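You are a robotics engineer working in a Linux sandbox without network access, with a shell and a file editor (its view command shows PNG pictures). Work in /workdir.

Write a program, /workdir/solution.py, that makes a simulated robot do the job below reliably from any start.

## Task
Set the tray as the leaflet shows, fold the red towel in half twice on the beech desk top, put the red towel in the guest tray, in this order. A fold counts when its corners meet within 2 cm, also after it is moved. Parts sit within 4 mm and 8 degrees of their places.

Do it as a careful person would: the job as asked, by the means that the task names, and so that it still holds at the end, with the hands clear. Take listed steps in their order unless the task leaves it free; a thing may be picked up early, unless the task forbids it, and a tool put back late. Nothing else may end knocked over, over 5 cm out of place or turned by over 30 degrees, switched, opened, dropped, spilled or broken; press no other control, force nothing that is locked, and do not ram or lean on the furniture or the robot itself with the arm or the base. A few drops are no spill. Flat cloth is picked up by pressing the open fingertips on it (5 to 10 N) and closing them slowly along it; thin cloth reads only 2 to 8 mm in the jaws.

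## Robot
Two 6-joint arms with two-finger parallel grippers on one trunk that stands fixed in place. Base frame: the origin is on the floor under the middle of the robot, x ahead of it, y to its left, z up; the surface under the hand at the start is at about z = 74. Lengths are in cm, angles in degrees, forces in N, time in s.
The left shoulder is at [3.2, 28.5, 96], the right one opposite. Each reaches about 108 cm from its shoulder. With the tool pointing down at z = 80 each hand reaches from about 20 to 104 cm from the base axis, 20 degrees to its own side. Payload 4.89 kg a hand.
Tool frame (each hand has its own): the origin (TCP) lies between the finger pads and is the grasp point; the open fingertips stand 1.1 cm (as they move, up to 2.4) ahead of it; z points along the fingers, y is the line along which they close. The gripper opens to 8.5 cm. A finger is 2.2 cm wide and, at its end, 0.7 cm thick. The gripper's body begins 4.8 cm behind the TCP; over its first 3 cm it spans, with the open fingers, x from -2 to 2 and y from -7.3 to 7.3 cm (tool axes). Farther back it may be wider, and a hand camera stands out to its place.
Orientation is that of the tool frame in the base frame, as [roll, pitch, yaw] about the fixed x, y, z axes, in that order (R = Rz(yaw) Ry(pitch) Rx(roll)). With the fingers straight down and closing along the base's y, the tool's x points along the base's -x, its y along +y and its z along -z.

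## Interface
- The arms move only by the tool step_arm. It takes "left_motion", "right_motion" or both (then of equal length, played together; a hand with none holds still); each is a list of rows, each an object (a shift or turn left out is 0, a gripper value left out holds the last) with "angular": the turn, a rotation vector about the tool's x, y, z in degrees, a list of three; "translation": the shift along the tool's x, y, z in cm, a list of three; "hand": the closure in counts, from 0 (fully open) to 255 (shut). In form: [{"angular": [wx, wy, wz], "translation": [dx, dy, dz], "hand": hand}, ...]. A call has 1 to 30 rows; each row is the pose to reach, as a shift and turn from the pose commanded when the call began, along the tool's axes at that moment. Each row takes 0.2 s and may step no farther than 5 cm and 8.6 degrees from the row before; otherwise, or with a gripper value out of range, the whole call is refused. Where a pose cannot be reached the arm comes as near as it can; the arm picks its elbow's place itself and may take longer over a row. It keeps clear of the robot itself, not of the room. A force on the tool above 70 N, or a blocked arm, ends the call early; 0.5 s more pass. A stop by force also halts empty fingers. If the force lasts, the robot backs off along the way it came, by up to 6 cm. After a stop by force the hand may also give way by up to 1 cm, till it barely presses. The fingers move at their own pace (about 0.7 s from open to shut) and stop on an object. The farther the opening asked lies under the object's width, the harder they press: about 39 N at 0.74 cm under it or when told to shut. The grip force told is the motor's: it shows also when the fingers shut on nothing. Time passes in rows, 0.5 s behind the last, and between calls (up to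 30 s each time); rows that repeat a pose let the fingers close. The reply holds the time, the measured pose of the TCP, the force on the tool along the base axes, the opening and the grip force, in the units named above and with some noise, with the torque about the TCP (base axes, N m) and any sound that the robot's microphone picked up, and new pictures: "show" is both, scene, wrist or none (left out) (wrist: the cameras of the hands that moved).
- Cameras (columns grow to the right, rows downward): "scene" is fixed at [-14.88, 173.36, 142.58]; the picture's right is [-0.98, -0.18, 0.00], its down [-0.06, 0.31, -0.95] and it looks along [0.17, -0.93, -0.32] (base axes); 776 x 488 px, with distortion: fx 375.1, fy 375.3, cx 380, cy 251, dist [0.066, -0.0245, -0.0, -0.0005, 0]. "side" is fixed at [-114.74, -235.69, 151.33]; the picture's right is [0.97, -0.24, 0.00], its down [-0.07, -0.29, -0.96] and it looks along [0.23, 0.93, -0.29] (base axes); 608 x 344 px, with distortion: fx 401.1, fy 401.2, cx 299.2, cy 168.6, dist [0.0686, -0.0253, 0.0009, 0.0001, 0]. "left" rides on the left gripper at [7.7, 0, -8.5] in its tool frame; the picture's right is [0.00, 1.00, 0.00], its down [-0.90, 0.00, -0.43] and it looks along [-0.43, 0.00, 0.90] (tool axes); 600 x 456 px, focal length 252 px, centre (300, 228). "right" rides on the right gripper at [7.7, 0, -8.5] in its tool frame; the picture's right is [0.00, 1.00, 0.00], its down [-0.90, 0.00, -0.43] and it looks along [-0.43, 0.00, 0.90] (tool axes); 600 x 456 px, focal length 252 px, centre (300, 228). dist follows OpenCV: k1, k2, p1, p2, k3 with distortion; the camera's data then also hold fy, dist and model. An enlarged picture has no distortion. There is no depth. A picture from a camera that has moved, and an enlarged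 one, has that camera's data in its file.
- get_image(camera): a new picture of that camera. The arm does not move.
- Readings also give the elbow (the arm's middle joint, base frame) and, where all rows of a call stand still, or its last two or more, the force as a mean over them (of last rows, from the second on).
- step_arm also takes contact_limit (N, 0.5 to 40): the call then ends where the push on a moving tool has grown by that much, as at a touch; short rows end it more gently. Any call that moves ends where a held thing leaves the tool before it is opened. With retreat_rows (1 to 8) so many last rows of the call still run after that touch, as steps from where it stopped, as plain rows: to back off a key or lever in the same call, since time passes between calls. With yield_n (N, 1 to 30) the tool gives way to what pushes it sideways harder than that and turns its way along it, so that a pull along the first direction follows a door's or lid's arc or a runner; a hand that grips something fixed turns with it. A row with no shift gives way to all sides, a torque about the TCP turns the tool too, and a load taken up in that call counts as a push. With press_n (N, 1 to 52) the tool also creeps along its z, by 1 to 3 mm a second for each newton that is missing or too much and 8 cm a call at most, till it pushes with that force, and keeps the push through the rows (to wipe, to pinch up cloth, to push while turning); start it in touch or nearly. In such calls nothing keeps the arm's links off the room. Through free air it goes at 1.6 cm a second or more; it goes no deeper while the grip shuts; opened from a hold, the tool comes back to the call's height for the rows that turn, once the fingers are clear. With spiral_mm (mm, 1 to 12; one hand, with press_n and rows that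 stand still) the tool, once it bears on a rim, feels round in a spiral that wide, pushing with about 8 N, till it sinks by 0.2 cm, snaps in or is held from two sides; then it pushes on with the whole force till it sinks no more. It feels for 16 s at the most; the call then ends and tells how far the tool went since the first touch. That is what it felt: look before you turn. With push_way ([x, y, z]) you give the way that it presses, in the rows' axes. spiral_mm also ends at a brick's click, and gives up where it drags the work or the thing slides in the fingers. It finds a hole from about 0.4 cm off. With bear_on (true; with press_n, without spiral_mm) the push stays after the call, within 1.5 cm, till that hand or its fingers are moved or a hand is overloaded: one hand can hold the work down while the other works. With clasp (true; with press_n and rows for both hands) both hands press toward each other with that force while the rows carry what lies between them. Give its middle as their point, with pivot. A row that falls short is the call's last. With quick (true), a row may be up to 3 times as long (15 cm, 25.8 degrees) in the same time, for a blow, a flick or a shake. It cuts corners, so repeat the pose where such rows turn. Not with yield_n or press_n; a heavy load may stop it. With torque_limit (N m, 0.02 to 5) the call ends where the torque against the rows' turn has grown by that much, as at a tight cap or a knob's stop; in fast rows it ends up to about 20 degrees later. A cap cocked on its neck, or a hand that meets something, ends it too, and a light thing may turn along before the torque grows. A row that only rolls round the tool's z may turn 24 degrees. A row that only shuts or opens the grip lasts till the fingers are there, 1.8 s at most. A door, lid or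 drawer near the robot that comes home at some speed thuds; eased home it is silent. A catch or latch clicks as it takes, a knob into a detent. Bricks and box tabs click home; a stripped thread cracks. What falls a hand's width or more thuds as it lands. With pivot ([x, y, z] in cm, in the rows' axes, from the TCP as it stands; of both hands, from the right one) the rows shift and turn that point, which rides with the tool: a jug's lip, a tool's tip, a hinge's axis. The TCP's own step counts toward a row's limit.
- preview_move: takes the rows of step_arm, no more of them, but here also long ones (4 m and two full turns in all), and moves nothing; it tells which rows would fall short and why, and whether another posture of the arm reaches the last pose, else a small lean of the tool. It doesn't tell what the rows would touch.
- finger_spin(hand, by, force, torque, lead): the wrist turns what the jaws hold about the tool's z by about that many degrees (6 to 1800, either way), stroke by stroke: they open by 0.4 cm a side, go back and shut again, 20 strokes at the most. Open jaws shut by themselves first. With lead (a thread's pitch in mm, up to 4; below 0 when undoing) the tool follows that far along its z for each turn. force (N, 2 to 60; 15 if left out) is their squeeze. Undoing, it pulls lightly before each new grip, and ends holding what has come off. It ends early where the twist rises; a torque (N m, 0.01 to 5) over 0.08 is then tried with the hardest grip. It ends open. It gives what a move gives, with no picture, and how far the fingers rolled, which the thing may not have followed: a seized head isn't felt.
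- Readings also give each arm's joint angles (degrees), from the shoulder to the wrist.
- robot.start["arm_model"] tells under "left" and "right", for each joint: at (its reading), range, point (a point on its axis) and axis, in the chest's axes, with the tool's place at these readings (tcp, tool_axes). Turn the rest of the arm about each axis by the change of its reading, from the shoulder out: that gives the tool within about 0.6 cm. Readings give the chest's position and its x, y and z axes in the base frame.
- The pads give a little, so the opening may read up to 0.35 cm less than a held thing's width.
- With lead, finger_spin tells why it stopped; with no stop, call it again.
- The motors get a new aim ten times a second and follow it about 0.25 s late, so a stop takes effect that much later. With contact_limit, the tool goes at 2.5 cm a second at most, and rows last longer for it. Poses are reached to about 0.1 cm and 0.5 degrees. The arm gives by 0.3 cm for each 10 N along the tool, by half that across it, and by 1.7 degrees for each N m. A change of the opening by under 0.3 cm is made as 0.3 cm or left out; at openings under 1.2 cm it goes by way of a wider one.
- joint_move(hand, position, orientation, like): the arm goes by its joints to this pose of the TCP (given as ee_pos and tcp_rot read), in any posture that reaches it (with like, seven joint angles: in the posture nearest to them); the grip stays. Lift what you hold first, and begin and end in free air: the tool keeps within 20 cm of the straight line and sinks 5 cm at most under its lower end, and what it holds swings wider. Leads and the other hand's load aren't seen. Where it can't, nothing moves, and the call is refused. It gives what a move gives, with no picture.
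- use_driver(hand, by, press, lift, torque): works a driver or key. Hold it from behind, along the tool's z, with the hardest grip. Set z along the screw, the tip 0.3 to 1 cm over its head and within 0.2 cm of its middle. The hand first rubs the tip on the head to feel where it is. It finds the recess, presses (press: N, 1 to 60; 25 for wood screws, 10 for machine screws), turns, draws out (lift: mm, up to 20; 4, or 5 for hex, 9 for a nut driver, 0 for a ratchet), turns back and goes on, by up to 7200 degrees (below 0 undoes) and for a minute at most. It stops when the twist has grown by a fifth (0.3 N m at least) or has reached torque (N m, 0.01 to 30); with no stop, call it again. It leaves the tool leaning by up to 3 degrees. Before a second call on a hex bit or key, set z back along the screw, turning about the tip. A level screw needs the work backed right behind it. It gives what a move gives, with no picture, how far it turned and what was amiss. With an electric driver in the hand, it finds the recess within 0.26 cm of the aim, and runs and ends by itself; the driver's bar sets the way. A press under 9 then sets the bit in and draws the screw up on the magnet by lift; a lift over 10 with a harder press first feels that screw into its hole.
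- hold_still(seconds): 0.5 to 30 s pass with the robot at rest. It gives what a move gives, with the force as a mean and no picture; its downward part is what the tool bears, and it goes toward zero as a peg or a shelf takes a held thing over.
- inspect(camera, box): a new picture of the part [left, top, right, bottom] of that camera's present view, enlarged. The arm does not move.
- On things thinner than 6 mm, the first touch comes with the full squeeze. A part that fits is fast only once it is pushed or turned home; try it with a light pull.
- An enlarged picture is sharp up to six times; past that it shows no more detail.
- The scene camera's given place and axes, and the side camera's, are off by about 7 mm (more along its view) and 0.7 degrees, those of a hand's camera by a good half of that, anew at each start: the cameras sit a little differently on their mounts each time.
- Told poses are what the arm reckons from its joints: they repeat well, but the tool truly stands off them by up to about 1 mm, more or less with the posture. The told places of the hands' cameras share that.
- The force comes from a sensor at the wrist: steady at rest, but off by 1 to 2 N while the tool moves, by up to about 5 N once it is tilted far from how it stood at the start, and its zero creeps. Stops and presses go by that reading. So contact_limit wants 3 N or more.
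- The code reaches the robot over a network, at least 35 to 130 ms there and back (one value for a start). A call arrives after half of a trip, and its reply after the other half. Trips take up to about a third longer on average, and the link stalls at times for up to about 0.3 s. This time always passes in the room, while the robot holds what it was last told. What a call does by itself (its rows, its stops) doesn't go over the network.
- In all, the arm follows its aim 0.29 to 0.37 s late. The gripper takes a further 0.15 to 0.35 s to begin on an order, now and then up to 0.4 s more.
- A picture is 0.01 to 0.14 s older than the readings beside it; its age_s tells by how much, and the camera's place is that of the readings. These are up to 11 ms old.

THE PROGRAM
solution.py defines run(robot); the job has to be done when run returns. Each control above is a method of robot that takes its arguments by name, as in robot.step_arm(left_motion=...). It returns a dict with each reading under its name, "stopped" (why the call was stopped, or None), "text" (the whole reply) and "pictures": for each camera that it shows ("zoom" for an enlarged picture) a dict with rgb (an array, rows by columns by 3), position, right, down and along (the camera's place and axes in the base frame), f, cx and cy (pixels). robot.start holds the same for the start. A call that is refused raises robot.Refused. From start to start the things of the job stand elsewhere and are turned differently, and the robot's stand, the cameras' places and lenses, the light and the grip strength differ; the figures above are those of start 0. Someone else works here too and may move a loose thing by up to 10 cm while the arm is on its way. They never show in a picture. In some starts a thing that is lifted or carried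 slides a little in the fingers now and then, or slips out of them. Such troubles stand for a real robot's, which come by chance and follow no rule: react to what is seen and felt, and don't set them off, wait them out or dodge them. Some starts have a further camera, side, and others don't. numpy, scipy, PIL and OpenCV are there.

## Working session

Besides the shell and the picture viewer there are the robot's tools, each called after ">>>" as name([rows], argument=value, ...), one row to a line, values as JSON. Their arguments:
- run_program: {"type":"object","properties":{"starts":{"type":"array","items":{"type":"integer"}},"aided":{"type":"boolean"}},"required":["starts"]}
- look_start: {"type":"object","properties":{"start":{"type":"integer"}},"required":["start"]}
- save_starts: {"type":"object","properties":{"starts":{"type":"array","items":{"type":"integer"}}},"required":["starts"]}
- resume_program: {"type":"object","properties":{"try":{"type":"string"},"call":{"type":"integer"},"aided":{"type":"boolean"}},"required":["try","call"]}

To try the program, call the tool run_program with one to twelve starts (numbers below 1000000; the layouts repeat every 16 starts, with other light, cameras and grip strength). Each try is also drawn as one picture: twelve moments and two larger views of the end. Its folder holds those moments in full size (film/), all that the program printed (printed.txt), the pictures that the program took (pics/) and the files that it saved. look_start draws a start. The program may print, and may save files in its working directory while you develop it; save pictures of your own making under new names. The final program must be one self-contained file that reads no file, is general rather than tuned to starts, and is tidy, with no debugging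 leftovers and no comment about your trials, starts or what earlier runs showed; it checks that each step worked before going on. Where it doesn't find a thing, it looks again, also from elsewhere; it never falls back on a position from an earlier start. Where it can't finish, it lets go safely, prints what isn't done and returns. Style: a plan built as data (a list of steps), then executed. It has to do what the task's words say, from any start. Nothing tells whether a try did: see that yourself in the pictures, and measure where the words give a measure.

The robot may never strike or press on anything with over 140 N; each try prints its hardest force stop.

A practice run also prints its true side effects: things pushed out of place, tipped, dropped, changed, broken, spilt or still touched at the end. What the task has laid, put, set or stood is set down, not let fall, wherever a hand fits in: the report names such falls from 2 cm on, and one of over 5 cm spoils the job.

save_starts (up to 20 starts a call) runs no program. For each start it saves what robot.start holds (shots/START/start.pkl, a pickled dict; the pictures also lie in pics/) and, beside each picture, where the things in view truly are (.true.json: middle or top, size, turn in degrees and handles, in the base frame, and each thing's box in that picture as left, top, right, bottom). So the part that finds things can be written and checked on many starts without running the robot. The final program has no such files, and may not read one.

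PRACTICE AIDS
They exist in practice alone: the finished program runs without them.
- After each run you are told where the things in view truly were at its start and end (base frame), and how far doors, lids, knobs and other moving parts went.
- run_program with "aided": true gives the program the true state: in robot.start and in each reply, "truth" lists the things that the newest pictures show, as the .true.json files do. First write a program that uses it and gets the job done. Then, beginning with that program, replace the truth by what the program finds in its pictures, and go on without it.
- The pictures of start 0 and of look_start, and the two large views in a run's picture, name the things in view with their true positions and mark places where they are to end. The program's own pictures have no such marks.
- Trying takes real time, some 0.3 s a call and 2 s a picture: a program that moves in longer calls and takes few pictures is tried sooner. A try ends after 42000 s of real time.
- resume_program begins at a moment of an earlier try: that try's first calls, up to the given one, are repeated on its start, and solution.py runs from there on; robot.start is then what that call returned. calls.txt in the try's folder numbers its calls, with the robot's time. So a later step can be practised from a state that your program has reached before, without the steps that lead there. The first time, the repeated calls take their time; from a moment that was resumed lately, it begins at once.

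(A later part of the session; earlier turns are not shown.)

```bash
cd /workdir && ls && wc -l src/*.py dev/*.py
```

```text
build.py
dev
mont.py
pics
runs
shots
solution.py
src
start0
truths.py
view
    25 src/a_head.py
   186 src/b_motion.py
   265 src/c_vision.py
   130 src/d_bench.py
   243 src/e_tray.py
   120 src/f_cloth.py
   330 src/g_towel.py
    59 dev/base.py
    12 dev/common.py
    75 dev/common_old.py
    34 dev/debug.py
    21 dev/e_all.py
    24 dev/e_f1.py
    23 dev/e_f2.py
    13 dev/e_pose.py
    27 dev/e_prev.py
    15 dev/e_survey.py
    41 dev/e_t1.py
    40 dev/e_t2.py
     2 dev/e_tray.py
   123 dev/e_x.py
  1299 dev/lib.py
    60 dev/mock.py
     7 dev/p.py
    12 dev/pics.py
    24 dev/prof.py
    13 dev/sheet.py
    18 dev/t1.py
    13 dev/t10.py
     7 dev/t11.py
     4 dev/t12.py
    10 dev/t13.py
    12 dev/t14.py
     8 dev/t15.py
    11 dev/t16.py
    13 dev/t17.py
    15 dev/t18.py
    27 dev/t2.py
    35 dev/t3.py
     9 dev/t4.py
    11 dev/t5.py
    22 dev/t6.py
    25 dev/t7.py
    31 dev/t8.py
     7 dev/t9.py
    36 dev/util.py
    10 dev/zooms.py
  3547 total
```

```bash
cd /workdir && cat src/a_head.py src/b_motion.py
```

```text
"""Set the guest tea tray, fold the red towel twice and lay it in the tray.

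Lengths are in cm and angles in degrees, in the robot's base frame.  A hand's pose is the
6-vector (x, y, z, yaw, lean x, lean y): at yaw 0 the hand camera looks along +x and the jaws
close along y; the lean is the way the fingers point off the vertical, its length the angle.
"""
import itertools
from dataclasses import dataclass

import cv2
import numpy as np
from scipy import ndimage, optimize
from scipy.spatial.transform import Rotation

HANDS = ("left", "right")
SIDE = {"left": 1.0, "right": -1.0}
UP = np.array([0.0, 0.0, 1.0])
TOOL_DOWN = np.diag([-1.0, 1.0, -1.0])
DESK_GUESS = 74.0
OPEN = 8.5
FINGER_WIDTH = 2.2


class Trouble(Exception):
    """A step did not work out."""


# ---------------------------------------------------------------- geometry

def unit(vector):
    return np.asarray(vector, float) / max(np.linalg.norm(vector), 1e-9)


def heading(angle):
    return np.array([np.cos(np.radians(angle)), np.sin(np.radians(angle))])


def bearing(vector):
    return float(np.degrees(np.arctan2(vector[1], vector[0])))


def wrap(angle, period=360.0):
    return (angle + period / 2) % period - period / 2


def across(vector):
    return np.array([-vector[1], vector[0]])


def gap(a, b):
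    return float(np.linalg.norm(np.asarray(a)[:2] - np.asarray(b)[:2]))


def pose_at(xy, z, yaw=0.0, lean=(0.0, 0.0)):
    return np.array([xy[0], xy[1], z, yaw, lean[0], lean[1]], float)


def shifted(pose, xy=(0.0, 0.0), z=0.0):
    return pose + np.array([xy[0], xy[1], z, 0.0, 0.0, 0.0])


def swing(lean):
    return Rotation.from_rotvec([lean[1], -lean[0], 0.0], degrees=True).as_matrix()


def axes_of(pose):
    return swing(pose[4:]) @ Rotation.from_euler("z", pose[3], degrees=True).as_matrix() @ TOOL_DOWN


def pose_of(point, axes, near_yaw):
    lean = unit(axes[:2, 2]) * np.degrees(np.arccos(np.clip(-axes[2, 2], -1.0, 1.0)))
    yaw = bearing((swing(lean).T @ axes @ TOOL_DOWN)[:, 0])
    return pose_at(point, point[2], near_yaw + wrap(yaw - near_yaw), lean)


def tip_length(opening):
    """How far the fingertips stand ahead of the TCP at this opening."""
    return float(np.interp(opening, [0.0, 2.0, 4.5, 5.8, 7.0, 8.5], [2.45, 2.42, 2.2, 1.98, 1.68, 1.1]))


def tip_pose(xy, z, opening, yaw=0.0, lean=(0.0, 0.0)):
    """The pose that puts the point between the fingertips at this place."""
    pose = pose_at(xy, z, yaw, lean)
    pose[:3] -= tip_length(opening) * axes_of(pose)[:, 2]
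    return pose


# ---------------------------------------------------------------- the arms

class Arms:
    """Moves the hands along paths of poses and keeps the newest readings."""

    STILL = {"translation": [0.0, 0.0, 0.0], "angular": [0.0, 0.0, 0.0]}
    GIVE = 0.055  # how far the told pose lies under the measured one for each newton of push

    def __init__(self, robot):
        self.robot = robot
        self.reply = robot.start
        self.halt = None
        self.aim = dict.fromkeys(HANDS, np.zeros(6))
        self.aim = {hand: self.measured(hand) for hand in HANDS}
        self.links = {hand: self._links(hand) for hand in HANDS}

    def _links(self, hand):
        model = self.robot.start["arm_model"][hand]
        point, axis = np.array(model["point"]), np.array(model["axis"])
        tcp, along = np.array(model["tcp"]), np.array(model["tool_axes"])[2]
        hinge = unit(axis[1])
        wrist = (tcp - point[5]) @ along
        centre = tcp - wrist * along

        def span(a, b):
            return np.linalg.norm(np.cross(a - b, hinge))

        return {"shoulder": point[0] + self.robot.start["chest position"], "wrist": wrist,
                "aside": (centre - point[0]) @ hinge, "offset": span(centre, point[4]),
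                "length": span(point[3], point[1]) + span(point[4], point[3])}

    def spare_reach(self, hand, pose):
        """How much longer the arm could stretch at this pose."""
        link, along = self.links[hand], axes_of(pose)[:, 2]
        centre = pose[:3] - link["wrist"] * along - link["shoulder"]
        turn = bearing(centre) - np.degrees(np.arcsin(link["aside"] / np.linalg.norm(centre[:2])))
        hinge = np.append(across(heading(turn)), 0.0)
        elbow_end = centre - link["offset"] * unit(np.cross(along, hinge))
        return link["length"] - np.linalg.norm(np.cross(elbow_end, hinge))

    def reaching(self, hand, xy, z, yaw, opening=0.0, lean=(0.0, 0.0)):
        """The pose with the fingertips' lowest edge at this place, leaning outward no more than the reach asks for.

        Where it can, it leans so that both fingertips stay level.
        """
        outward = unit(np.asarray(xy)[:2] - self.links[hand]["shoulder"][:2])
        if opening and abs(outward @ heading(yaw)) > 0.6:
            outward = heading(yaw) * np.sign(outward @ heading(yaw))
        for angle in np.arange(0.0, 50.0, 2.0):
            pose = tip_pose(xy, z, opening, yaw, np.asarray(lean) + angle * outward)
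            if self.spare_reach(hand, pose) > 2.0:
                break
        return shifted(pose, z=FINGER_WIDTH / 2 * abs(axes_of(pose)[2, 0]))

    def measured(self, hand):
        axes = Rotation.from_euler("xyz", self.reply[hand + "_tcp_rot"], degrees=True).as_matrix()
        return pose_of(self.reply[hand + "_ee_pos"], axes, self.aim[hand][3])

    def pose(self, hand):
        """The pose that the hand was last told to hold."""
        return self.aim[hand].copy()

    def force(self, hand):
        return np.array(self.reply[hand + "_force"], float)

    def opening(self, hand):
        return float(self.reply[hand + "_opening"])

    def _step(self, rows, **options):
        self.reply = self.robot.step_arm(**{hand + "_motion": r for hand, r in rows.items()}, **options)
        errors = {hand: self.measured(hand) - self.aim[hand] for hand in rows}
        short = "press_n" not in options and any(np.linalg.norm(error[:3]) > 1.0 for error in errors.values())
        self.halt = self.reply["stopped"] or ("it fell short" if short else None)
        for hand, error in errors.items():
            self.aim[hand] = self.aim[hand] + (1.0 if self.halt or "press_n" in options else 0.25) * error
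            if "press_n" in options:
                self.aim[hand][2] -= self.GIVE * max(self.force(hand)[2], 0.0)
        return bool(self.halt)

    @staticmethod
    def _counts(opening):
        return int(np.clip(round(255 * (1 - opening / OPEN)), 0, 255))

    def move(self, paths, step=4.5, opening=None, **options):
        """Play equally long lists of poses together.  Returns True if the move was stopped."""
        paths = {hand: np.vstack([self.pose(hand), path]) for hand, path in paths.items()}
        legs = np.array([np.diff(path, axis=0) for path in paths.values()])
        shift = np.linalg.norm(legs[..., :3], axis=2) / step
        turn = np.hypot(legs[..., 3], np.linalg.norm(legs[..., 4:], axis=2)) / 7.5
        clock = np.append(0.0, np.cumsum(np.maximum(shift, turn).max(axis=0) + 1e-6))
        ticks = np.linspace(0.0, clock[-1], int(np.ceil(clock[-1])) + 1)[1:]
        if "contact_limit" not in options:
            ticks = np.append(ticks[:-1], clock[-1] - np.array([0.25 * ticks[0], 0.0]))
        for part in np.array_split(ticks, int(np.ceil(len(ticks) / 30))):
            rows = {}
            for hand, path in paths.items():
                poses = np.array([np.interp(part, clock, column) for column in path.T]).T
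                rows[hand] = [self._row(self.aim[hand], pose, opening) for pose in poses]
                self.aim[hand] = poses[-1]
            if self._step(rows, **options):
                return True
        return False

    def _row(self, start, pose, opening):
        axes = axes_of(start)
        turn = Rotation.from_matrix(axes.T @ axes_of(pose)).as_rotvec(degrees=True)
        row = {"translation": (axes.T @ (pose - start)[:3]).tolist(), "angular": turn.tolist()}
        return row if opening is None else dict(row, hand=self._counts(opening))

    def grip(self, hands, *openings, **options):
        """Take the jaws through these openings with the hands at rest."""
        rows = [dict(self.STILL, hand=self._counts(opening)) for opening in openings]
        return self._step({hand: rows for hand in hands}, **options)

    def grip_moving(self, ends, start, end, **options):
        """Change the opening slowly while the hands go to these poses."""
        rows, shares = {}, np.linspace(0.0, 1.0, int(abs(start - end) / 0.45) + 2)[1:]
        for hand, last in ends.items():
            first, self.aim[hand] = self.aim[hand], last
            rows[hand] = [self._row(first, first + share * (last - first), start + share * (end - start)) for share in shares]
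        return self._step(rows, **options)

    def rest(self, hands, rows=2, **options):
        return self._step({hand: [self.STILL] * rows for hand in hands}, **options)
```

```bash
cd /workdir && cat dev/e_x.py dev/e_all.py dev/common.py dev/debug.py build.py
```

```text
NEAR_LEAN=18.0; DEPTH,WIDE,BITE,LIFT=2.6,7.0,5.0,5.0
def snapshot(bench,hand,cloth):
    if cloth.share<0.02: return
    v=cloth.view; px=v.project(np.column_stack([cloth.points,np.full(len(cloth.points),bench.desk)])); lo,hi=px.min(0)-20,px.max(0)+20
    c=(lo+hi)/2; h=max((hi-lo)[0]/2,(hi-lo)[1]/2*600/456); h=np.array([h,h*456/600]); c=np.clip(c,h,v.size-h)
    try: bench.robot.inspect(camera=hand,box=[int(x) for x in (*(c-h),*(c+h))])
    except Exception as e: note('zoom',e)
    if 'red towel' in Spy.me.truth:
        C=corners(); d=np.linalg.norm(C[:,None]-C[None],axis=-1); note('   TRUTH',C.tolist(),'all %.2f'%d.max())

def push(bench,cloth,hands,ys,overs):
    box=cloth.box(); near,far=cloth.span(AHEAD,LEFT,box.centre[1]-4,box.centre[1]+4)
    grips={h:(np.array([far+2.6,y]),0.0,np.zeros(2)) for h,y in zip(hands,ys)}
    bench.go_both(along_path([hands_at(bench,grips,z,6.0) for z in (12.0,0.6)]),opening=6.0)
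    bench.arms.rest(hands,4,press_n=2.5)
    bench.go_both({h:[shifted(bench.arms.pose(h),-(near-bench.front+o+3.9)*AHEAD)+[0,0,0,12,0,0]] for h,o in zip(hands,overs)},step=1.0,press_n=2.5)
    bench.go_both({h:[shifted(bench.arms.pose(h),3.0*AHEAD,0.6),shifted(bench.arms.pose(h),3.0*AHEAD,9)] for h in hands})

def level(bench, xy, height, way, lean=75.0, roll=90.0):
    return tip_pose(xy, bench.desk + height, 0.0, bearing(way) + roll, lean * way)

def opened(pose, opening):
    """The pose at which the lower fingertip stands where it does with the jaws shut at the pose given."""
    _, across_jaws, along = axes_of(pose).T
    return pose + np.append((tip_length(0.0) - tip_length(opening)) * along + np.sign(across_jaws[2]) * across_jaws * opening / 2, np.zeros(3))

def at_front(bench, xy, way, gap):
    return xy + way * (bench.front - gap - xy[0]) / way[0]

def clamp(bench, xy, way):
    arms, slant = bench.arms, FINGER_WIDTH / 2 * abs(way[1])
    under, grasp = at_front(bench, xy, way, 0.45 + slant), at_front(bench, xy, way, 0.85 + slant)
    below = opened(level(bench, under, -2.1, way), 5.5)
    bench.go("right", level(bench, under - 8.0 * way, 17.0, way, 50.0), shifted(below, -6.0 * way), opening=5.5)
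    bench.go("right", below, step=2.0, show="wrist")
    bench.go("right", opened(level(bench, grasp, -0.4, way), 5.5), step=0.7, show="wrist")
    grasp=at_front(bench, xy, way, 0.55 + slant); arms.grip_moving({"right": opened(level(bench, grasp, -0.2, way), 1.3)}, 5.5, 1.3)
    arms.grip(["right"], 1.3, 0.0, show="wrist"); note('clamped',arms.opening('right'))
    if arms.opening("right") > 1.8 or np.linalg.norm(arms.force("right")) > 10.0:
        raise Trouble("the jaws did not close on the towel alone")
    return grasp

def unclamp(bench):
    arms = bench.arms
    pose = opened(arms.pose("right"), 4.0)
    arms.grip_moving({"right": pose}, 0.9, 4.0, show='wrist')
    back = pose - np.append(4.0 * axes_of(pose)[:, 2], np.zeros(3))
    bench.go("right", back, shifted(back, -3.0 * unit(pose[4:]), 9.0), step=1.5, show='wrist')

def frame(cloth):
    box = cloth.box()
    away, left = sorted(box.axes, key=lambda axis: -abs(axis[0]))
    return away * np.sign(away[0]), left * np.sign(left[1])

def h7(bench,cloth,plough=True):
    arms=bench.arms; away,left=frame(cloth)
    right_end,left_end=cloth.span(left,away,*np.percentile(cloth.points@away,(30,70)))
    near=cloth.span(away,left,right_end+1.0,right_end+5.0)[0]; far=cloth.span(away,left,left_end-8.0,left_end-3.0)[1]
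    r0=cloth.span(left,away,near+0.7,near+3.5)[0]; l0=cloth.span(left,away,near+2.5,near+5.5)[1]; r1,l1=cloth.span(left,away,far-5.5,far-2.5)
    note('h7',bearing(away),near*away+r0*left,near*away+l0*left,far-near,l0-r0,l1-r1)
    bench.go('left',bench.parked('left'))
    p0=clamp(bench,(l0-1.6)*left,away); p1=p0+left*(r0+1.6-p0@left)
    q0=(far-3.5)*away+(l1-3.3)*left; q1=(far-3.5)*away+(r1+3.0)*left; yaw=bearing(away)
    touch(bench,cloth,{'left':(q0+2.0*left,yaw,2.0*left)},4.0)
    arms.grip_moving({'left':shifted(arms.pose('left'),-1.35*left)},4.0,1.3,press_n=7.0); arms.grip(['left'],1.3,0.0,press_n=7.0,show='wrist')
    q0=fingertips(bench,'left')
    def at(t):
        c=(1-np.cos(np.pi*t))/2; s=np.sin(np.pi*t)
        return {'right':level(bench,p0+c*(p1-p0),0.3+0.9*t+9.7*s,away,75-15*t,90-180*t),'left':hand_at(bench,'left',q0+c*(q1-q0),0.3+0.9*t+7.7*s,yaw)}
    bench.go_both(along_path([at(t) for t in (0.125,0.25,0.375,0.5)]),step=2.5,show='wrist')
    bench.go_both(along_path([at(t) for t in (0.625,0.75,0.875,1.0)]),step=2.5,show='wrist')
    unclamp(bench)
    arms.grip_moving({'left':shifted(arms.pose('left'),-1.5*left,0.3)},0.9,3.0,show='wrist')
    bench.go('left',shifted(arms.pose('left'),-2.5*left,2.5),shifted(arms.pose('left'),-2.5*left,10.0),step=1.5,show='wrist')
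    cloth=see_towel(bench,'right',(bench.front+12,p1[1]+6),0.8); check_folded(cloth,(TOWEL_LONG/2,TOWEL_SHORT/2),3.0)
    return cloth

def turned(xy, about, angle):
    offset = xy - about
    return about + offset[0] * heading(angle) + offset[1] * heading(angle + 90.0)

def slide(bench,cloth):
  for _ in range(3):
    arms=bench.arms; away,left=frame(cloth)
    r,l=cloth.span(left,away,*np.percentile(cloth.points@away,(20,80))); near,far=cloth.span(away,left,r+1.0,r+5.0)
    xy=(near+11.0)*away+(l-2.3)*left; stack=near*away+(r+2.5)*left; turn=-bearing(away)-2.0
    over=bench.front-stack[0]; note('overhang',over,bearing(away),far-near)
    if 2.1<over<2.9: break
    shift=(bench.front-2.75-turned(stack,xy,turn)[0])*AHEAD; note('slide',stack,turn,shift)
    touch(bench,cloth,{'right':(xy,bearing(left),np.zeros(2))},7.5,7.0)
    bench.go('right',shifted(arms.pose('right'),shift)+[0,0,0,turn,0,0],step=0.8,press_n=6.0,show='wrist')
    cloth=see_towel(bench,'right',(bench.front+10,xy[1]-5),0.8)
  return cloth

def stow(bench,cloth,inset):
    arms=bench.arms; tray=find_tray(bench,cloth.view); away,left=frame(cloth)
    r,l=cloth.span(left,away,*np.percentile(cloth.points@away,(10,50))); far=cloth.span(away,left,r+2.0,l-2.0)[1]
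    p=clamp(bench,(r+inset)*left,away)
    lever=np.array([far-9.6-p@away,(r+l)/2-p@left]); d=unit(lever); hang=np.linalg.norm(lever)+d@(9.6,6.8); note('stow',p,lever,hang)
    def P(xy,h,pitch,way=AHEAD):
        axes=swing(-pitch*(d[0]*way+d[1]*across(way)))@axes_of(level(bench,xy,0,way,90.0))
        return pose_of(np.append(xy,bench.desk+h)-tip_length(0.0)*axes[:,2],axes,90.0)
    dd=d[0]*away+d[1]*left; e=tray-lever
    bench.go('right',P(p+1.5*dd,5,25,away),P(p+6*dd,13,45,away),P(p+11*dd,hang+3,65,away),step=2.5,show='both')
    bench.go('right',P(e+(hang-2)*d,hang+3.5,65),step=2.5,show='both')
    bench.go('right',P(e+(hang-3)*d,hang+0.5,65),P(e+0.5*hang*d,0.78*hang,58),step=2.0,show='wrist')
    bench.go('right',P(e+2.8*d,7.5,52),P(e,2.1,50),step=2.0,show='wrist')
    unclamp(bench)
    cloth=see_towel(bench,'right',tray,1.3); check_folded(cloth,(TOWEL_LONG/2,TOWEL_SHORT/2),3.0)
    note('in tray',np.abs(cloth.points-find_tray(bench,cloth.view)).max(axis=0))
def run(robot):
    robot=Spy(robot); bench=resume(robot,'/workdir/runs/015_start63')
    k=int(os.getcwd().split('/')[-1][:3])-30; note('variant',k)
    cloth=Cloth(bench,bench.look('right'),0.4); y=cloth.box().centre[1]
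    try:
        push(bench,cloth,HANDS,(y+8.5,y-8.5),(1.5,-2.1))
        cloth=see_towel(bench,'right',(bench.front+10,y),0.4)
        cloth=slide(bench,h7(bench,cloth))
        stow(bench,cloth,3.0)
    except Trouble as t: note('FAILED',t)
    for lean in (85,95,105):
        for y in (-12,14):
            p=level(bench,(56.8,y),0,heading(6),lean); r=robot.robot.preview_move(right_motion=[bench.arms._row(bench.arms.pose('right'),q,None) for q in (shifted(p,z=25),p)]); note(lean,y,r['text'][:200])
SEATS = (Seat(CUP, BIG_RING, 0.0), Seat(STRAINER, CUP, 3.2), Seat(LID, STRAINER, 4.3), Seat(POT, SMALL_RING, 0.0, -45.0))
START=int(os.getcwd().split('start')[-1]); NEAR_LEAN=18.0
DEPTH,WIDE,BITE,LIFT={48:(2.3,7.0,4.5,4.5),49:(3.0,7.0,4.5,8.0),50:(2.3,8.0,3.5,6.0),51:(3.0,8.0,4.5,4.5),54:(2.3,7.5,4.5,8.0),63:(2.6,7.5,3.5,6.0)}.get(START,(2.3,7.5,4.5,6.0))
def snapshot(bench,hand,cloth):
    if cloth.share<0.02: return
    v=cloth.view; px=v.project(np.column_stack([cloth.points,np.full(len(cloth.points),bench.desk)])); lo,hi=px.min(0)-20,px.max(0)+20
    c=(lo+hi)/2; h=max((hi-lo)[0]/2,(hi-lo)[1]/2*600/456); h=np.array([h,h*456/600]); c=np.clip(c,h,v.size-h)
    try: bench.robot.inspect(camera=hand,box=[int(x) for x in (*(c-h),*(c+h))])
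    except Exception as e: note('zoom',e)
    if 'red towel' in Spy.me.truth:
        C=corners(); d=np.linalg.norm(C[:,None]-C[None],axis=-1); note('   TRUTH',C.tolist(),'pairs %.1f %.1f / %.1f %.1f all %.2f'%(d[0,1],d[2,3],d[0,3],d[1,2],d.max()))
def run(robot):
    robot=Spy(robot); bench=Bench(robot); survey(bench); dump(bench); note('front',bench.front,DEPTH,WIDE,BITE,LIFT)
    for seat in SEATS: set_part(bench,seat)
    dump(bench); note('TRAY DONE')
    bench.go('right',bench.raised('right',17))
    try:
        note('STEP spread'); cloth=spread_towel(bench)
        for f in (fold_once,fold_twice,stow_towel):
            note('STEP',f.__name__); cloth=f(bench,cloth)
    except Trouble as t: note('FAILED',t); print('FAILED',t)
def dump(bench):
    pickle.dump(dict(desk=bench.desk,places={s.name:p for s,p in bench.places.items()},cams={h:(c.mount,c.tint) for h,c in bench.cameras.items()},wood=bench.wood,front=bench.front),open('state.pkl','wb'))
def resume(robot,d):
    bench=Bench.__new__(Bench); st=pickle.load(open(d+'/state.pkl','rb'))
    if 'arm_model' not in robot.start:
        s0=pickle.load(open('/workdir/shots/0/start.pkl','rb')); robot.start=dict(s0,**robot.start)
    bench.__init__(robot); bench.desk=st['desk']; bench.wood=st['wood']
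    bench.front=st.get('front',57.3)
    for h,(m,t) in st['cams'].items(): bench.cameras[h].mount=m; bench.cameras[h].tint=t
    bench.places={s:st['places'][s.name] for s in PARTS+RINGS}; bench.seated=list(PARTS); dump(bench)
    return bench
def corners(): return np.array(Spy.me.truth['red towel']['own_corners'])
import time, pickle, os
def truth(r):
    t=r.get('truth') or []
    if isinstance(t,dict): t=t.get('things',t)
    return {(x['name']+('_top' if 'top' in x else '')):x for x in t}
class Spy:
    """Logs every call to log.txt and keeps every reply that has pictures."""
    def __init__(s,robot):
        s.robot=robot; s.start=robot.start; s.Refused=robot.Refused; s.n=0; s.t0=time.time(); s.f=open('log.txt','a'); s.truth=truth(robot.start)
        Spy.me=s
    def note(s,*a):
        print(*a,file=s.f,flush=True)
    def __getattr__(s,name):
        def call(**k):
            r=getattr(s.robot,name)(**k); s.n+=1
            line='#%d %.0fs %s'%(s.n,time.time()-s.t0,name)
            if 't' in r: line+=' t=%.1f'%r['t']
            for h in HANDS:
                if h+'_motion' in k and h+'_ee_pos' in r:
                    line+=' | %s%d %s %s F%s o%.2f'%(h[0],len(k[h+'_motion']),r[h+'_ee_pos'],r[h+'_tcp_rot'],r[h+'_force'],r[h+'_opening'])
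            line+=' '+' '.join('%s=%s'%(a,b) for a,b in k.items() if 'motion' not in a)
            if r.get('stopped'): line+=' STOP '+r['stopped'][:70]
            extra=[l for l in r['text'].split('\n') if not l.startswith(('t:','left_','right_','chest','left joints','right joints','stopped')) and ' times; ' not in l and l.strip()]
            if extra: line+=' TEXT '+' / '.join(extra)[:300]
            s.note(line)
            if r.get('pictures'):
                pickle.dump(r,open('reply_%03d.pkl'%s.n,'wb'))
                T=truth(r); s.truth.update(T)
                t=T.get('red towel')
                if t and (t['own_corners']!=getattr(s,'was',None)):
                    s.was=t['own_corners']; s.note('      towel',t['own_corners'],t['lies_open'],t['top_z'])
            return r
        return call
def note(*a): Spy.me.note(*a)
"""usage: build.py [experiment file]: joins src/*.py (plus dev/debug.py and the experiment) into solution.py"""
import sys,glob
code=''.join(open(f).read() for f in sorted(glob.glob('/workdir/src/*.py')))
open('/workdir/dev/lib.py','w').write(code)
if len(sys.argv)>1:
    code+='\n\n'+open('/workdir/dev/debug.py').read()+'\n\n'+open('/workdir/dev/common.py').read()+'\n\n'+open(sys.argv[1]).read()
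compile(code,'solution.py','exec')
open('/workdir/solution.py','w').write(code)
```

```bash
cd /workdir && cat src/c_vision.py src/d_bench.py
```

```text
# ---------------------------------------------------------------- pictures

CELL = 0.25
WORK_X = np.arange(50.0, 112.0, CELL)
WORK_Y = np.arange(-66.0, 66.0, CELL)


def plane(xs, ys, z):
    """A level grid of points: its rows run along x, its columns along y."""
    x, y = np.meshgrid(xs, ys, indexing="ij")
    return np.stack([x, y, np.full_like(x, z)], axis=-1)


def sample(image, pixels):
    pixels = np.asarray(pixels, np.float32)
    return cv2.remap(image, pixels[..., 0], pixels[..., 1], cv2.INTER_LINEAR, borderMode=cv2.BORDER_REPLICATE)


def ramp(value, low, high):
    return np.clip((value - low) / (high - low), 0.0, 1.0)


class Camera:
    """What is known of a hand camera: its error on the mount, and the desk's tint as it sees it."""

    def __init__(self):
        self.mount = np.zeros(6)
        self.tint = None


class View:
    """One picture of a hand camera."""

    def __init__(self, picture, camera, opening):
        self.camera, self.opening = camera, opening
        self.told_eye = np.array(picture["position"], float)
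        told = np.array([picture["right"], picture["down"], picture["along"]], float).T
        self.told_axes = Rotation.from_matrix(told).as_matrix()
        self.focal = float(picture["f"])
        self.centre = np.array([picture["cx"], picture["cy"]], float) - 0.5
        self.tone = np.log(cv2.GaussianBlur(picture["rgb"].astype(np.float32), (0, 0), 0.8) + 6.0)
        self.size = np.array(self.tone.shape[1::-1])

    @property
    def eye(self):
        return self.told_eye + self.told_axes @ self.camera.mount[:3]

    @property
    def axes(self):
        return self.told_axes @ Rotation.from_rotvec(self.camera.mount[3:], degrees=True).as_matrix()

    def project(self, points):
        local = (points - self.eye) @ self.axes
        return self.centre + self.focal * local[..., :2] / np.maximum(local[..., 2:], 0.1)

    def sees(self, points):
        """Whether these points lie in the picture and clear of the hand's own fingers."""
        pixels, slit = self.project(points), self.opening / 2
        aside, down = np.moveaxis((pixels - self.centre) / self.focal, -1, 0)
        depth = np.minimum((points - self.eye) @ self.axes[:, 2], 15.0)
        between = (np.abs(aside) * depth < slit - 0.15) & (down < 0.62)
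        beside = (np.abs(aside) > 0.15 * slit + 0.1) & (down < 0.3)
        inside = np.all((pixels > 1) & (pixels < self.size - 2), axis=-1) & (depth > 1.0)
        return inside & ((down < 0.1) | between | beside)

    def chroma(self):
        return np.stack([self.tone[..., 0] - self.tone[..., 1], self.tone[..., 2] - self.tone[..., 1]], axis=-1)

    def learn_tint(self, desk):
        grid = plane(np.arange(62.0, 92.0), np.arange(-25.0, 45.0), desk)
        self.camera.tint = np.median(sample(self.chroma(), self.project(grid))[self.sees(grid)], axis=0)

    def colour(self, name):
        """How much each pixel looks like a material, from 0 to 1, whatever the shadows."""
        red, blue = np.moveaxis(self.chroma() - self.camera.tint, -1, 0)
        if name == "clay":
            return ramp(red, 0.08, 0.22)
        if name == "grey":
            return ramp(blue - red, 0.15, 0.42)
        if name == "gold":
            return ramp(-blue, -0.2, 0.4)
        if name == "wood":
            return (1 - ramp(np.abs(blue - red), 0.15, 0.25)) * (1 - ramp(red + 0.65 * blue, 0.08, 0.16))
        pale = ramp(blue + 0.25 * red, 0.06, 0.16)
        return pale if name == "pale" else pale * ramp(red + 0.65 * blue, 0.05, 0.15)


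# ---------------------------------------------------------------- round things

@dataclass(frozen=True)
class Round:
    """A turned shape.  Heights count from its foot."""

    name: str
    colour: str
    face: tuple          # inner radius, outer radius and height of its face as seen from above
    edges: tuple         # radius and height of each sharp circle
    height: float
    profile: tuple = ()  # radius and height of the circles that make its silhouette
    width: float = 0.0   # where the jaws take it
    tips: float = 0.0    # height of the fingertips there


CUP = Round("clay cup", "clay", (0.0, 2.9, 7.2), ((2.89, 7.2), (2.5, 7.14)), 7.2,
            ((2.0, 0.0), (2.8, 1.95), (2.89, 7.2)), 5.8, 4.0)
STRAINER = Round("tea strainer", "grey", (0.0, 2.9, 4.9), ((2.93, 4.8), (2.18, 4.7)), 4.9,
                 ((2.0, 0.05), (2.93, 4.8)), 5.8, 4.15)
LID = Round("clay lid", "clay", (0.0, 2.9, 1.1), ((2.89, 1.13), (1.0, 2.84)), 3.0, ((2.87, 0.83), (2.89, 1.13)), 2.0, 1.45)
POT = Round("sugar pot", "grey", (0.0, 2.2, 3.8), ((1.93, 4.25),), 5.6,
            ((1.63, 0.0), (2.18, 1.35), (2.22, 3.0), (1.93, 4.25), (0.4, 5.57)), 4.4, 1.9)
BIG_RING = Round("large ring", "gold", (2.17, 2.97, 0.75), ((2.97, 0.77), (2.17, 0.5)), 0.8)
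SMALL_RING = Round("small ring", "gold", (1.75, 2.48, 0.75), ((2.48, 0.77), (1.75, 0.5)), 0.8)
PARTS = (CUP, STRAINER, LID, POT)
RINGS = (BIG_RING, SMALL_RING)
TRAY_FLOOR = 0.5
LEVEL = np.eye(5)[:2]


def spot(shape, views, foot, near=None, within=3.0, taken=()):
    """Where the shape's face stands out best from its surroundings, and how well (0 to 1)."""
    xs, ys = WORK_X, WORK_Y
    if near is not None:
        xs, ys = (c + np.arange(-within - 4.5, within + 4.6, CELL) for c in near[:2])
    inner, outer, height = shape.face
    radius = np.hypot(*np.mgrid[-17:18, -17:18]) * CELL
    face = (radius >= inner) & (radius <= outer - 0.1)
    around = (radius < inner - 0.3) | (radius > outer + 0.3) & (radius < outer + 1.1)
    grid = plane(xs, ys, foot + height)
    total, weight = np.zeros(grid.shape[:2]), np.zeros(grid.shape[:2])
    for view in views:
        seen = view.sees(grid).astype(np.float32)
        value = sample(view.colour(shape.colour), view.project(grid)) * seen
        kernels = [(k / k.sum()).astype(np.float32) for k in (face, around)]
        shares = [cv2.filter2D(seen, -1, k, borderType=cv2.BORDER_CONSTANT) for k in kernels]
        means = [cv2.filter2D(value, -1, k) / np.maximum(s, 0.05) for k, s in zip(kernels, shares)]
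        trust = ramp(shares[0], 0.5, 0.9) * ramp(shares[1], 0.2, 0.6)
        total += trust * (means[0] - means[1])
        weight += trust
    score = total / np.maximum(weight, max(1.0, 0.6 * len(views)))
    if near is not None:
        score[np.linalg.norm(grid[..., :2] - near[:2], axis=-1) > within] = -1.0
    for other in taken:
        score[np.linalg.norm(grid[..., :2] - other[:2], axis=-1) < 4.4] = -1.0
    best = np.unravel_index(np.argmax(score), score.shape)
    return np.append(grid[best][:2], foot), float(score[best])


def spot_all(shapes, views, foot, taken=()):
    """Find look-alike shapes together, each at a place of its own: {shape: (foot, score)}."""
    def in_order(order):
        found = {}
        for shape in order:
            found[shape] = spot(shape, views, foot, taken=[*taken, *(place for place, _ in found.values())])
        return found

    return max(map(in_order, itertools.permutations(shapes)), key=lambda f: sum(score for _, score in f.values()))


def posed(points, state):
    """Points of a shape in the base frame.  Its state is its foot and its tilt, five numbers."""
    return state[:3] + points @ swing(state[3:]).T


def circles(radii_and_heights, count):
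    angle = np.linspace(0.0, 2 * np.pi, count, endpoint=False)
    radial = np.stack([np.cos(angle), np.sin(angle), 0 * angle], axis=-1)
    return np.vstack([radius * radial + height * UP for radius, height in radii_and_heights])


def outline(shape, view, state):
    """Points of the shape that show as edges, with their pixels and the edges' normals there."""
    points = circles(shape.edges, 48)
    if shape.profile:
        skin = circles(shape.profile, 180)
        outermost = np.argmax(view.project(posed(skin, state)) @ circles([(1.0, 0.0)], 64)[:, :2].T, axis=0)
        points = np.vstack([points, skin[outermost]])
    pixels = view.project(posed(points, state))
    along = view.project(posed(points + 0.02 * np.cross(UP, points), state)) - pixels
    normals = np.stack([along[:, 1], -along[:, 0]], axis=-1)
    return points, pixels, normals / np.linalg.norm(normals, axis=1, keepdims=True)


def snap(shape, view, state, changes):
    """Among these changes of the state, the one that lays the outline best on the picture's edges."""
    points, _, normals = outline(shape, view, state)
    placed = posed(points, state)
    seen = view.sees(placed)
    if seen.sum() < 8:
        return changes[0] * 0.0
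    placed, normals = placed[seen], normals[seen]
    turns = np.radians(changes[:, [4, 3, 3]] * [1.0, -1.0, 0.0])
    pixels = view.project(placed + changes[:, None, :3] + np.cross(turns[:, None], placed - state[:3]))
    contrast = np.linalg.norm(sample(view.tone, pixels + normals) - sample(view.tone, pixels - normals), axis=-1)
    cost = 0.02 * np.linalg.norm(changes[:, :3], axis=1) + 0.002 * np.linalg.norm(changes[:, 3:], axis=1)
    return changes[np.argmax(np.sqrt(np.minimum(contrast, 0.6)).mean(axis=1) - cost)]


def trace(shape, view, state):
    """The picture's edges next to the outline (points on the shape, pixels, normals), and its size."""
    points, pixels, normals = outline(shape, view, state)
    reach = np.clip(0.16 * view.focal / np.linalg.norm(state[:3] + shape.height * UP - view.eye), 1.8, 4.0)
    steps = np.linspace(-reach, reach, 17)
    line = pixels[:, None] + steps[None, :, None] * normals[:, None]
    half = 0.7 * normals[:, None]
    contrast = np.linalg.norm(sample(view.tone, line + half) - sample(view.tone, line - half), axis=-1)
    peak = contrast.argmax(axis=1)
    keep = view.sees(posed(points, state)) & (peak > 0) & (peak < len(steps) - 1) & (contrast.max(axis=1) > 0.04)
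    return (points[keep], line[np.arange(len(peak)), peak][keep], normals[keep]), len(points)


def misfit(view, traced, state):
    points, pixels, normals = traced
    return np.sum((view.project(posed(points, state)) - pixels) * normals, axis=1)


def upright(foot):
    return np.append(foot, [0.0, 0.0])


def measure(shape, view, state, reach=0.8, ways=LEVEL):
    """Fit the shape to one picture: its new state, and the share of its outline that agrees.

    It is sought along the given ways of changing the state, and then fitted along these and level.
    """
    ticks = np.linspace(-reach, reach, 2 * int(round(reach / (0.05 * len(ways)))) + 1)
    start, free = state, np.vstack([LEVEL, ways[np.any(ways[:, 2:], axis=1)]])
    state = state + snap(shape, view, state, np.array(list(itertools.product(ticks, repeat=len(ways)))) @ ways)
    for _ in range(3):
        traced, count = trace(shape, view, state)
        if len(traced[0]) < 12:
            return start, 0.0

        def errors(values):
            changed = state + values @ free
            return np.append(misfit(view, traced, changed), (changed - start)[2:] * [2.0, 0.2, 0.2])

        state = state + optimize.least_squares(errors, np.zeros(len(free)), loss="cauchy", f_scale=0.5).x @ free
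    return state, np.sum(np.abs(misfit(view, traced, state)) < 0.9) / count


def calibrate(views, places):
    """Adjust the cameras' mounts and the places of the shapes till all views agree."""
    cameras = list(dict.fromkeys(view.camera for view in views))
    shapes = list(places)
    for reach in (1.2, 0.3):
        sightings = []
        for view, shape in itertools.product(views, shapes):
            state, share = measure(shape, view, upright(places[shape]), reach)
            if share > 0.4:
                sightings.append((view, shape, trace(shape, view, state)[0]))
        start = np.array([places[shape][:2] for shape in shapes])

        def errors(values):
            mounts, shifts = values[:6 * len(cameras)].reshape(-1, 6), values[6 * len(cameras):].reshape(-1, 2)
            for camera, mount in zip(cameras, mounts):
                camera.mount = mount.copy()
            for shape, xy in zip(shapes, start + shifts):
                places[shape] = np.append(xy, places[shape][2])
            fits = [misfit(view, traced, upright(places[shape])) for view, shape, traced in sightings]
            return np.concatenate(fits + [(mounts * [3.0, 3.0, 1.2, 3.0, 3.0, 3.0]).ravel(), 0.1 * shifts.ravel()])

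        values = np.concatenate([camera.mount for camera in cameras] + [0.0 * start.ravel()])
        errors(optimize.least_squares(errors, values, loss="soft_l1", f_scale=0.7).x)


# ---------------------------------------------------------------- the work place

class Bench:
    """The robot at the desk, with all that it has found out about the place."""

    def __init__(self, robot):
        self.robot = robot
        self.arms = Arms(robot)
        self.cameras = {hand: Camera() for hand in HANDS}
        self.desk = DESK_GUESS
        self.places = {}
        self.seated = []
        self.wood = None
        self.front = None

    def shown(self, hand):
        """The picture that came with the last move."""
        return View(self.arms.reply["pictures"][hand], self.cameras[hand], self.arms.opening(hand))

    def look(self, hand):
        picture = self.robot.get_image(camera=hand)["pictures"][hand]
        return View(picture, self.cameras[hand], self.arms.opening(hand))

    def go(self, hand, *poses, **options):
        if self.arms.move({hand: list(poses)}, **options):
            raise Trouble(f"the {hand} hand was stopped: {self.arms.halt}")

    def go_both(self, paths, **options):
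        if self.arms.move(paths, **options):
            raise Trouble(f"the hands were stopped: {self.arms.halt}")

    def raised(self, hand, height):
        pose = self.arms.pose(hand)
        pose[2] = max(pose[2], self.desk + height)
        return self.within_reach(hand, pose)

    def within_reach(self, hand, pose, spare=1.5):
        """The pose, drawn in toward the shoulder as far as the arm needs."""
        inward = unit(self.arms.links[hand]["shoulder"][:2] - pose[:2])
        while self.arms.spare_reach(hand, pose) < spare:
            pose = shifted(pose, 0.5 * inward)
        return pose

    def view_from(self, hand, xy, height, yaw=0.0):
        pose = self.within_reach(hand, pose_at(xy, self.desk + height, yaw))
        self.go(hand, self.raised(hand, min(height, 16.0)), pose, opening=OPEN, show="wrist")
        return self.shown(hand)

    def overview(self):
        """Both hands look down on the whole desk."""
        paths = {hand: [self.raised(hand, 16.0), pose_at((77.0, 23.0 * SIDE[hand]), self.desk + 42.0)] for hand in HANDS}
        self.go_both(paths, opening=OPEN, show="wrist")
        views = [self.shown(hand) for hand in HANDS]
        for view in views:
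            view.learn_tint(self.desk)
        self.wood = bare_wood(views, self.desk)
        return views

    def parked(self, hand):
        return pose_at((62.0, 42.0 * SIDE[hand]), self.desk + 28.0)

    def clearance(self):
        """For each cell of the work area, how far it is to the end of the bare desk top."""
        return ndimage.distance_transform_edt(np.pad(self.wood, 1))[1:-1, 1:-1] * CELL


def bare_wood(views, desk):
    """The cells of the work area where some view shows bare desk top."""
    grid = plane(WORK_X, WORK_Y, desk)
    wood = np.zeros(grid.shape[:2], bool)
    for view in views:
        wood |= view.sees(grid) & (sample(view.colour("wood"), view.project(grid)) > 0.5)
    return ndimage.binary_opening(wood, iterations=3)


def front_edge(views, desk):
    """The x at which the desk top begins."""
    wood = bare_wood(views, desk)[:, np.abs(WORK_Y) < 20.0]
    return float(np.median(WORK_X[np.argmax(wood, axis=0)])) + 2 * CELL


def find_things(views, desk):
    found = {}
    for shapes, foot in (((CUP, LID), desk), ((STRAINER, POT), desk), (RINGS, desk + TRAY_FLOOR)):
        found.update(spot_all(shapes, views, foot, taken=[place for place, _ in found.values()]))
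    return {shape: place for shape, (place, score) in found.items() if score > 0.3}


def feel_desk(bench):
    """Touch a bare spot of the desk with the open fingertips."""
    arms, grid = bench.arms, plane(WORK_X, WORK_Y, 0.0)
    room = np.minimum(bench.clearance(), 8.0)
    for place in bench.places.values():
        room = np.minimum(room, np.linalg.norm(grid[..., :2] - place[:2], axis=-1) - 3.0)
    room -= 0.1 * np.linalg.norm(grid[..., :2] - (70.0, -12.0), axis=-1)
    xy = grid[np.unravel_index(np.argmax(room), room.shape)][:2]
    bench.go("right", *(tip_pose(xy, bench.desk + height, OPEN) for height in (10.0, 2.0)))
    if arms.move({"right": [tip_pose(xy, bench.desk - 2.0, OPEN)]}, step=0.25, contact_limit=4.0):
        arms.rest(["right"])
        give = 0.03 * max(arms.reply["right_force"][2], 0.0)
        bench.desk = arms.measured("right")[2] - tip_length(OPEN) + 0.3 * give
    bench.go("right", bench.raised("right", 14.0))


def survey(bench):
    """Find the parts and the rings from several sides, and calibrate the hand cameras on them."""
    views = bench.overview()
    for xy in ((70.0, -38.0), (80.0, -8.0), (62.0, -20.0), None):
        bench.places = find_things(views, bench.desk)
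        missing = [shape.name for shape in PARTS + RINGS if shape not in bench.places]
        if not missing:
            break
        if xy is None:
            raise Trouble("not found: " + ", ".join(missing))
        views.append(bench.view_from("right", xy, 34.0))
    feel_desk(bench)
    parts, rings = (np.mean([bench.places[shape][:2] for shape in group], axis=0) for group in (PARTS, RINGS))
    views += [bench.view_from("right", parts, height, yaw) for height, yaw in ((19.0, 70.0), (21.0, -70.0))]
    ring_view = bench.view_from("right", rings + (-4.0, 2.0), 16.0, -10.0)
    bench.go("right", bench.parked("right"))
    views += [bench.view_from("left", parts + (-3.0, 7.0), height, yaw) for height, yaw in ((19.0, -90.0), (21.0, 40.0))]
    bench.go("left", bench.parked("left"))
    bench.places.update(find_things(views, bench.desk))
    for ring, (place, score) in spot_all(RINGS, [ring_view], bench.desk + TRAY_FLOOR).items():
        if score > 0.3:
            bench.places[ring] = place
    calibrate(views + [ring_view], bench.places)
    bench.front = front_edge(views[:2], bench.desk)
```

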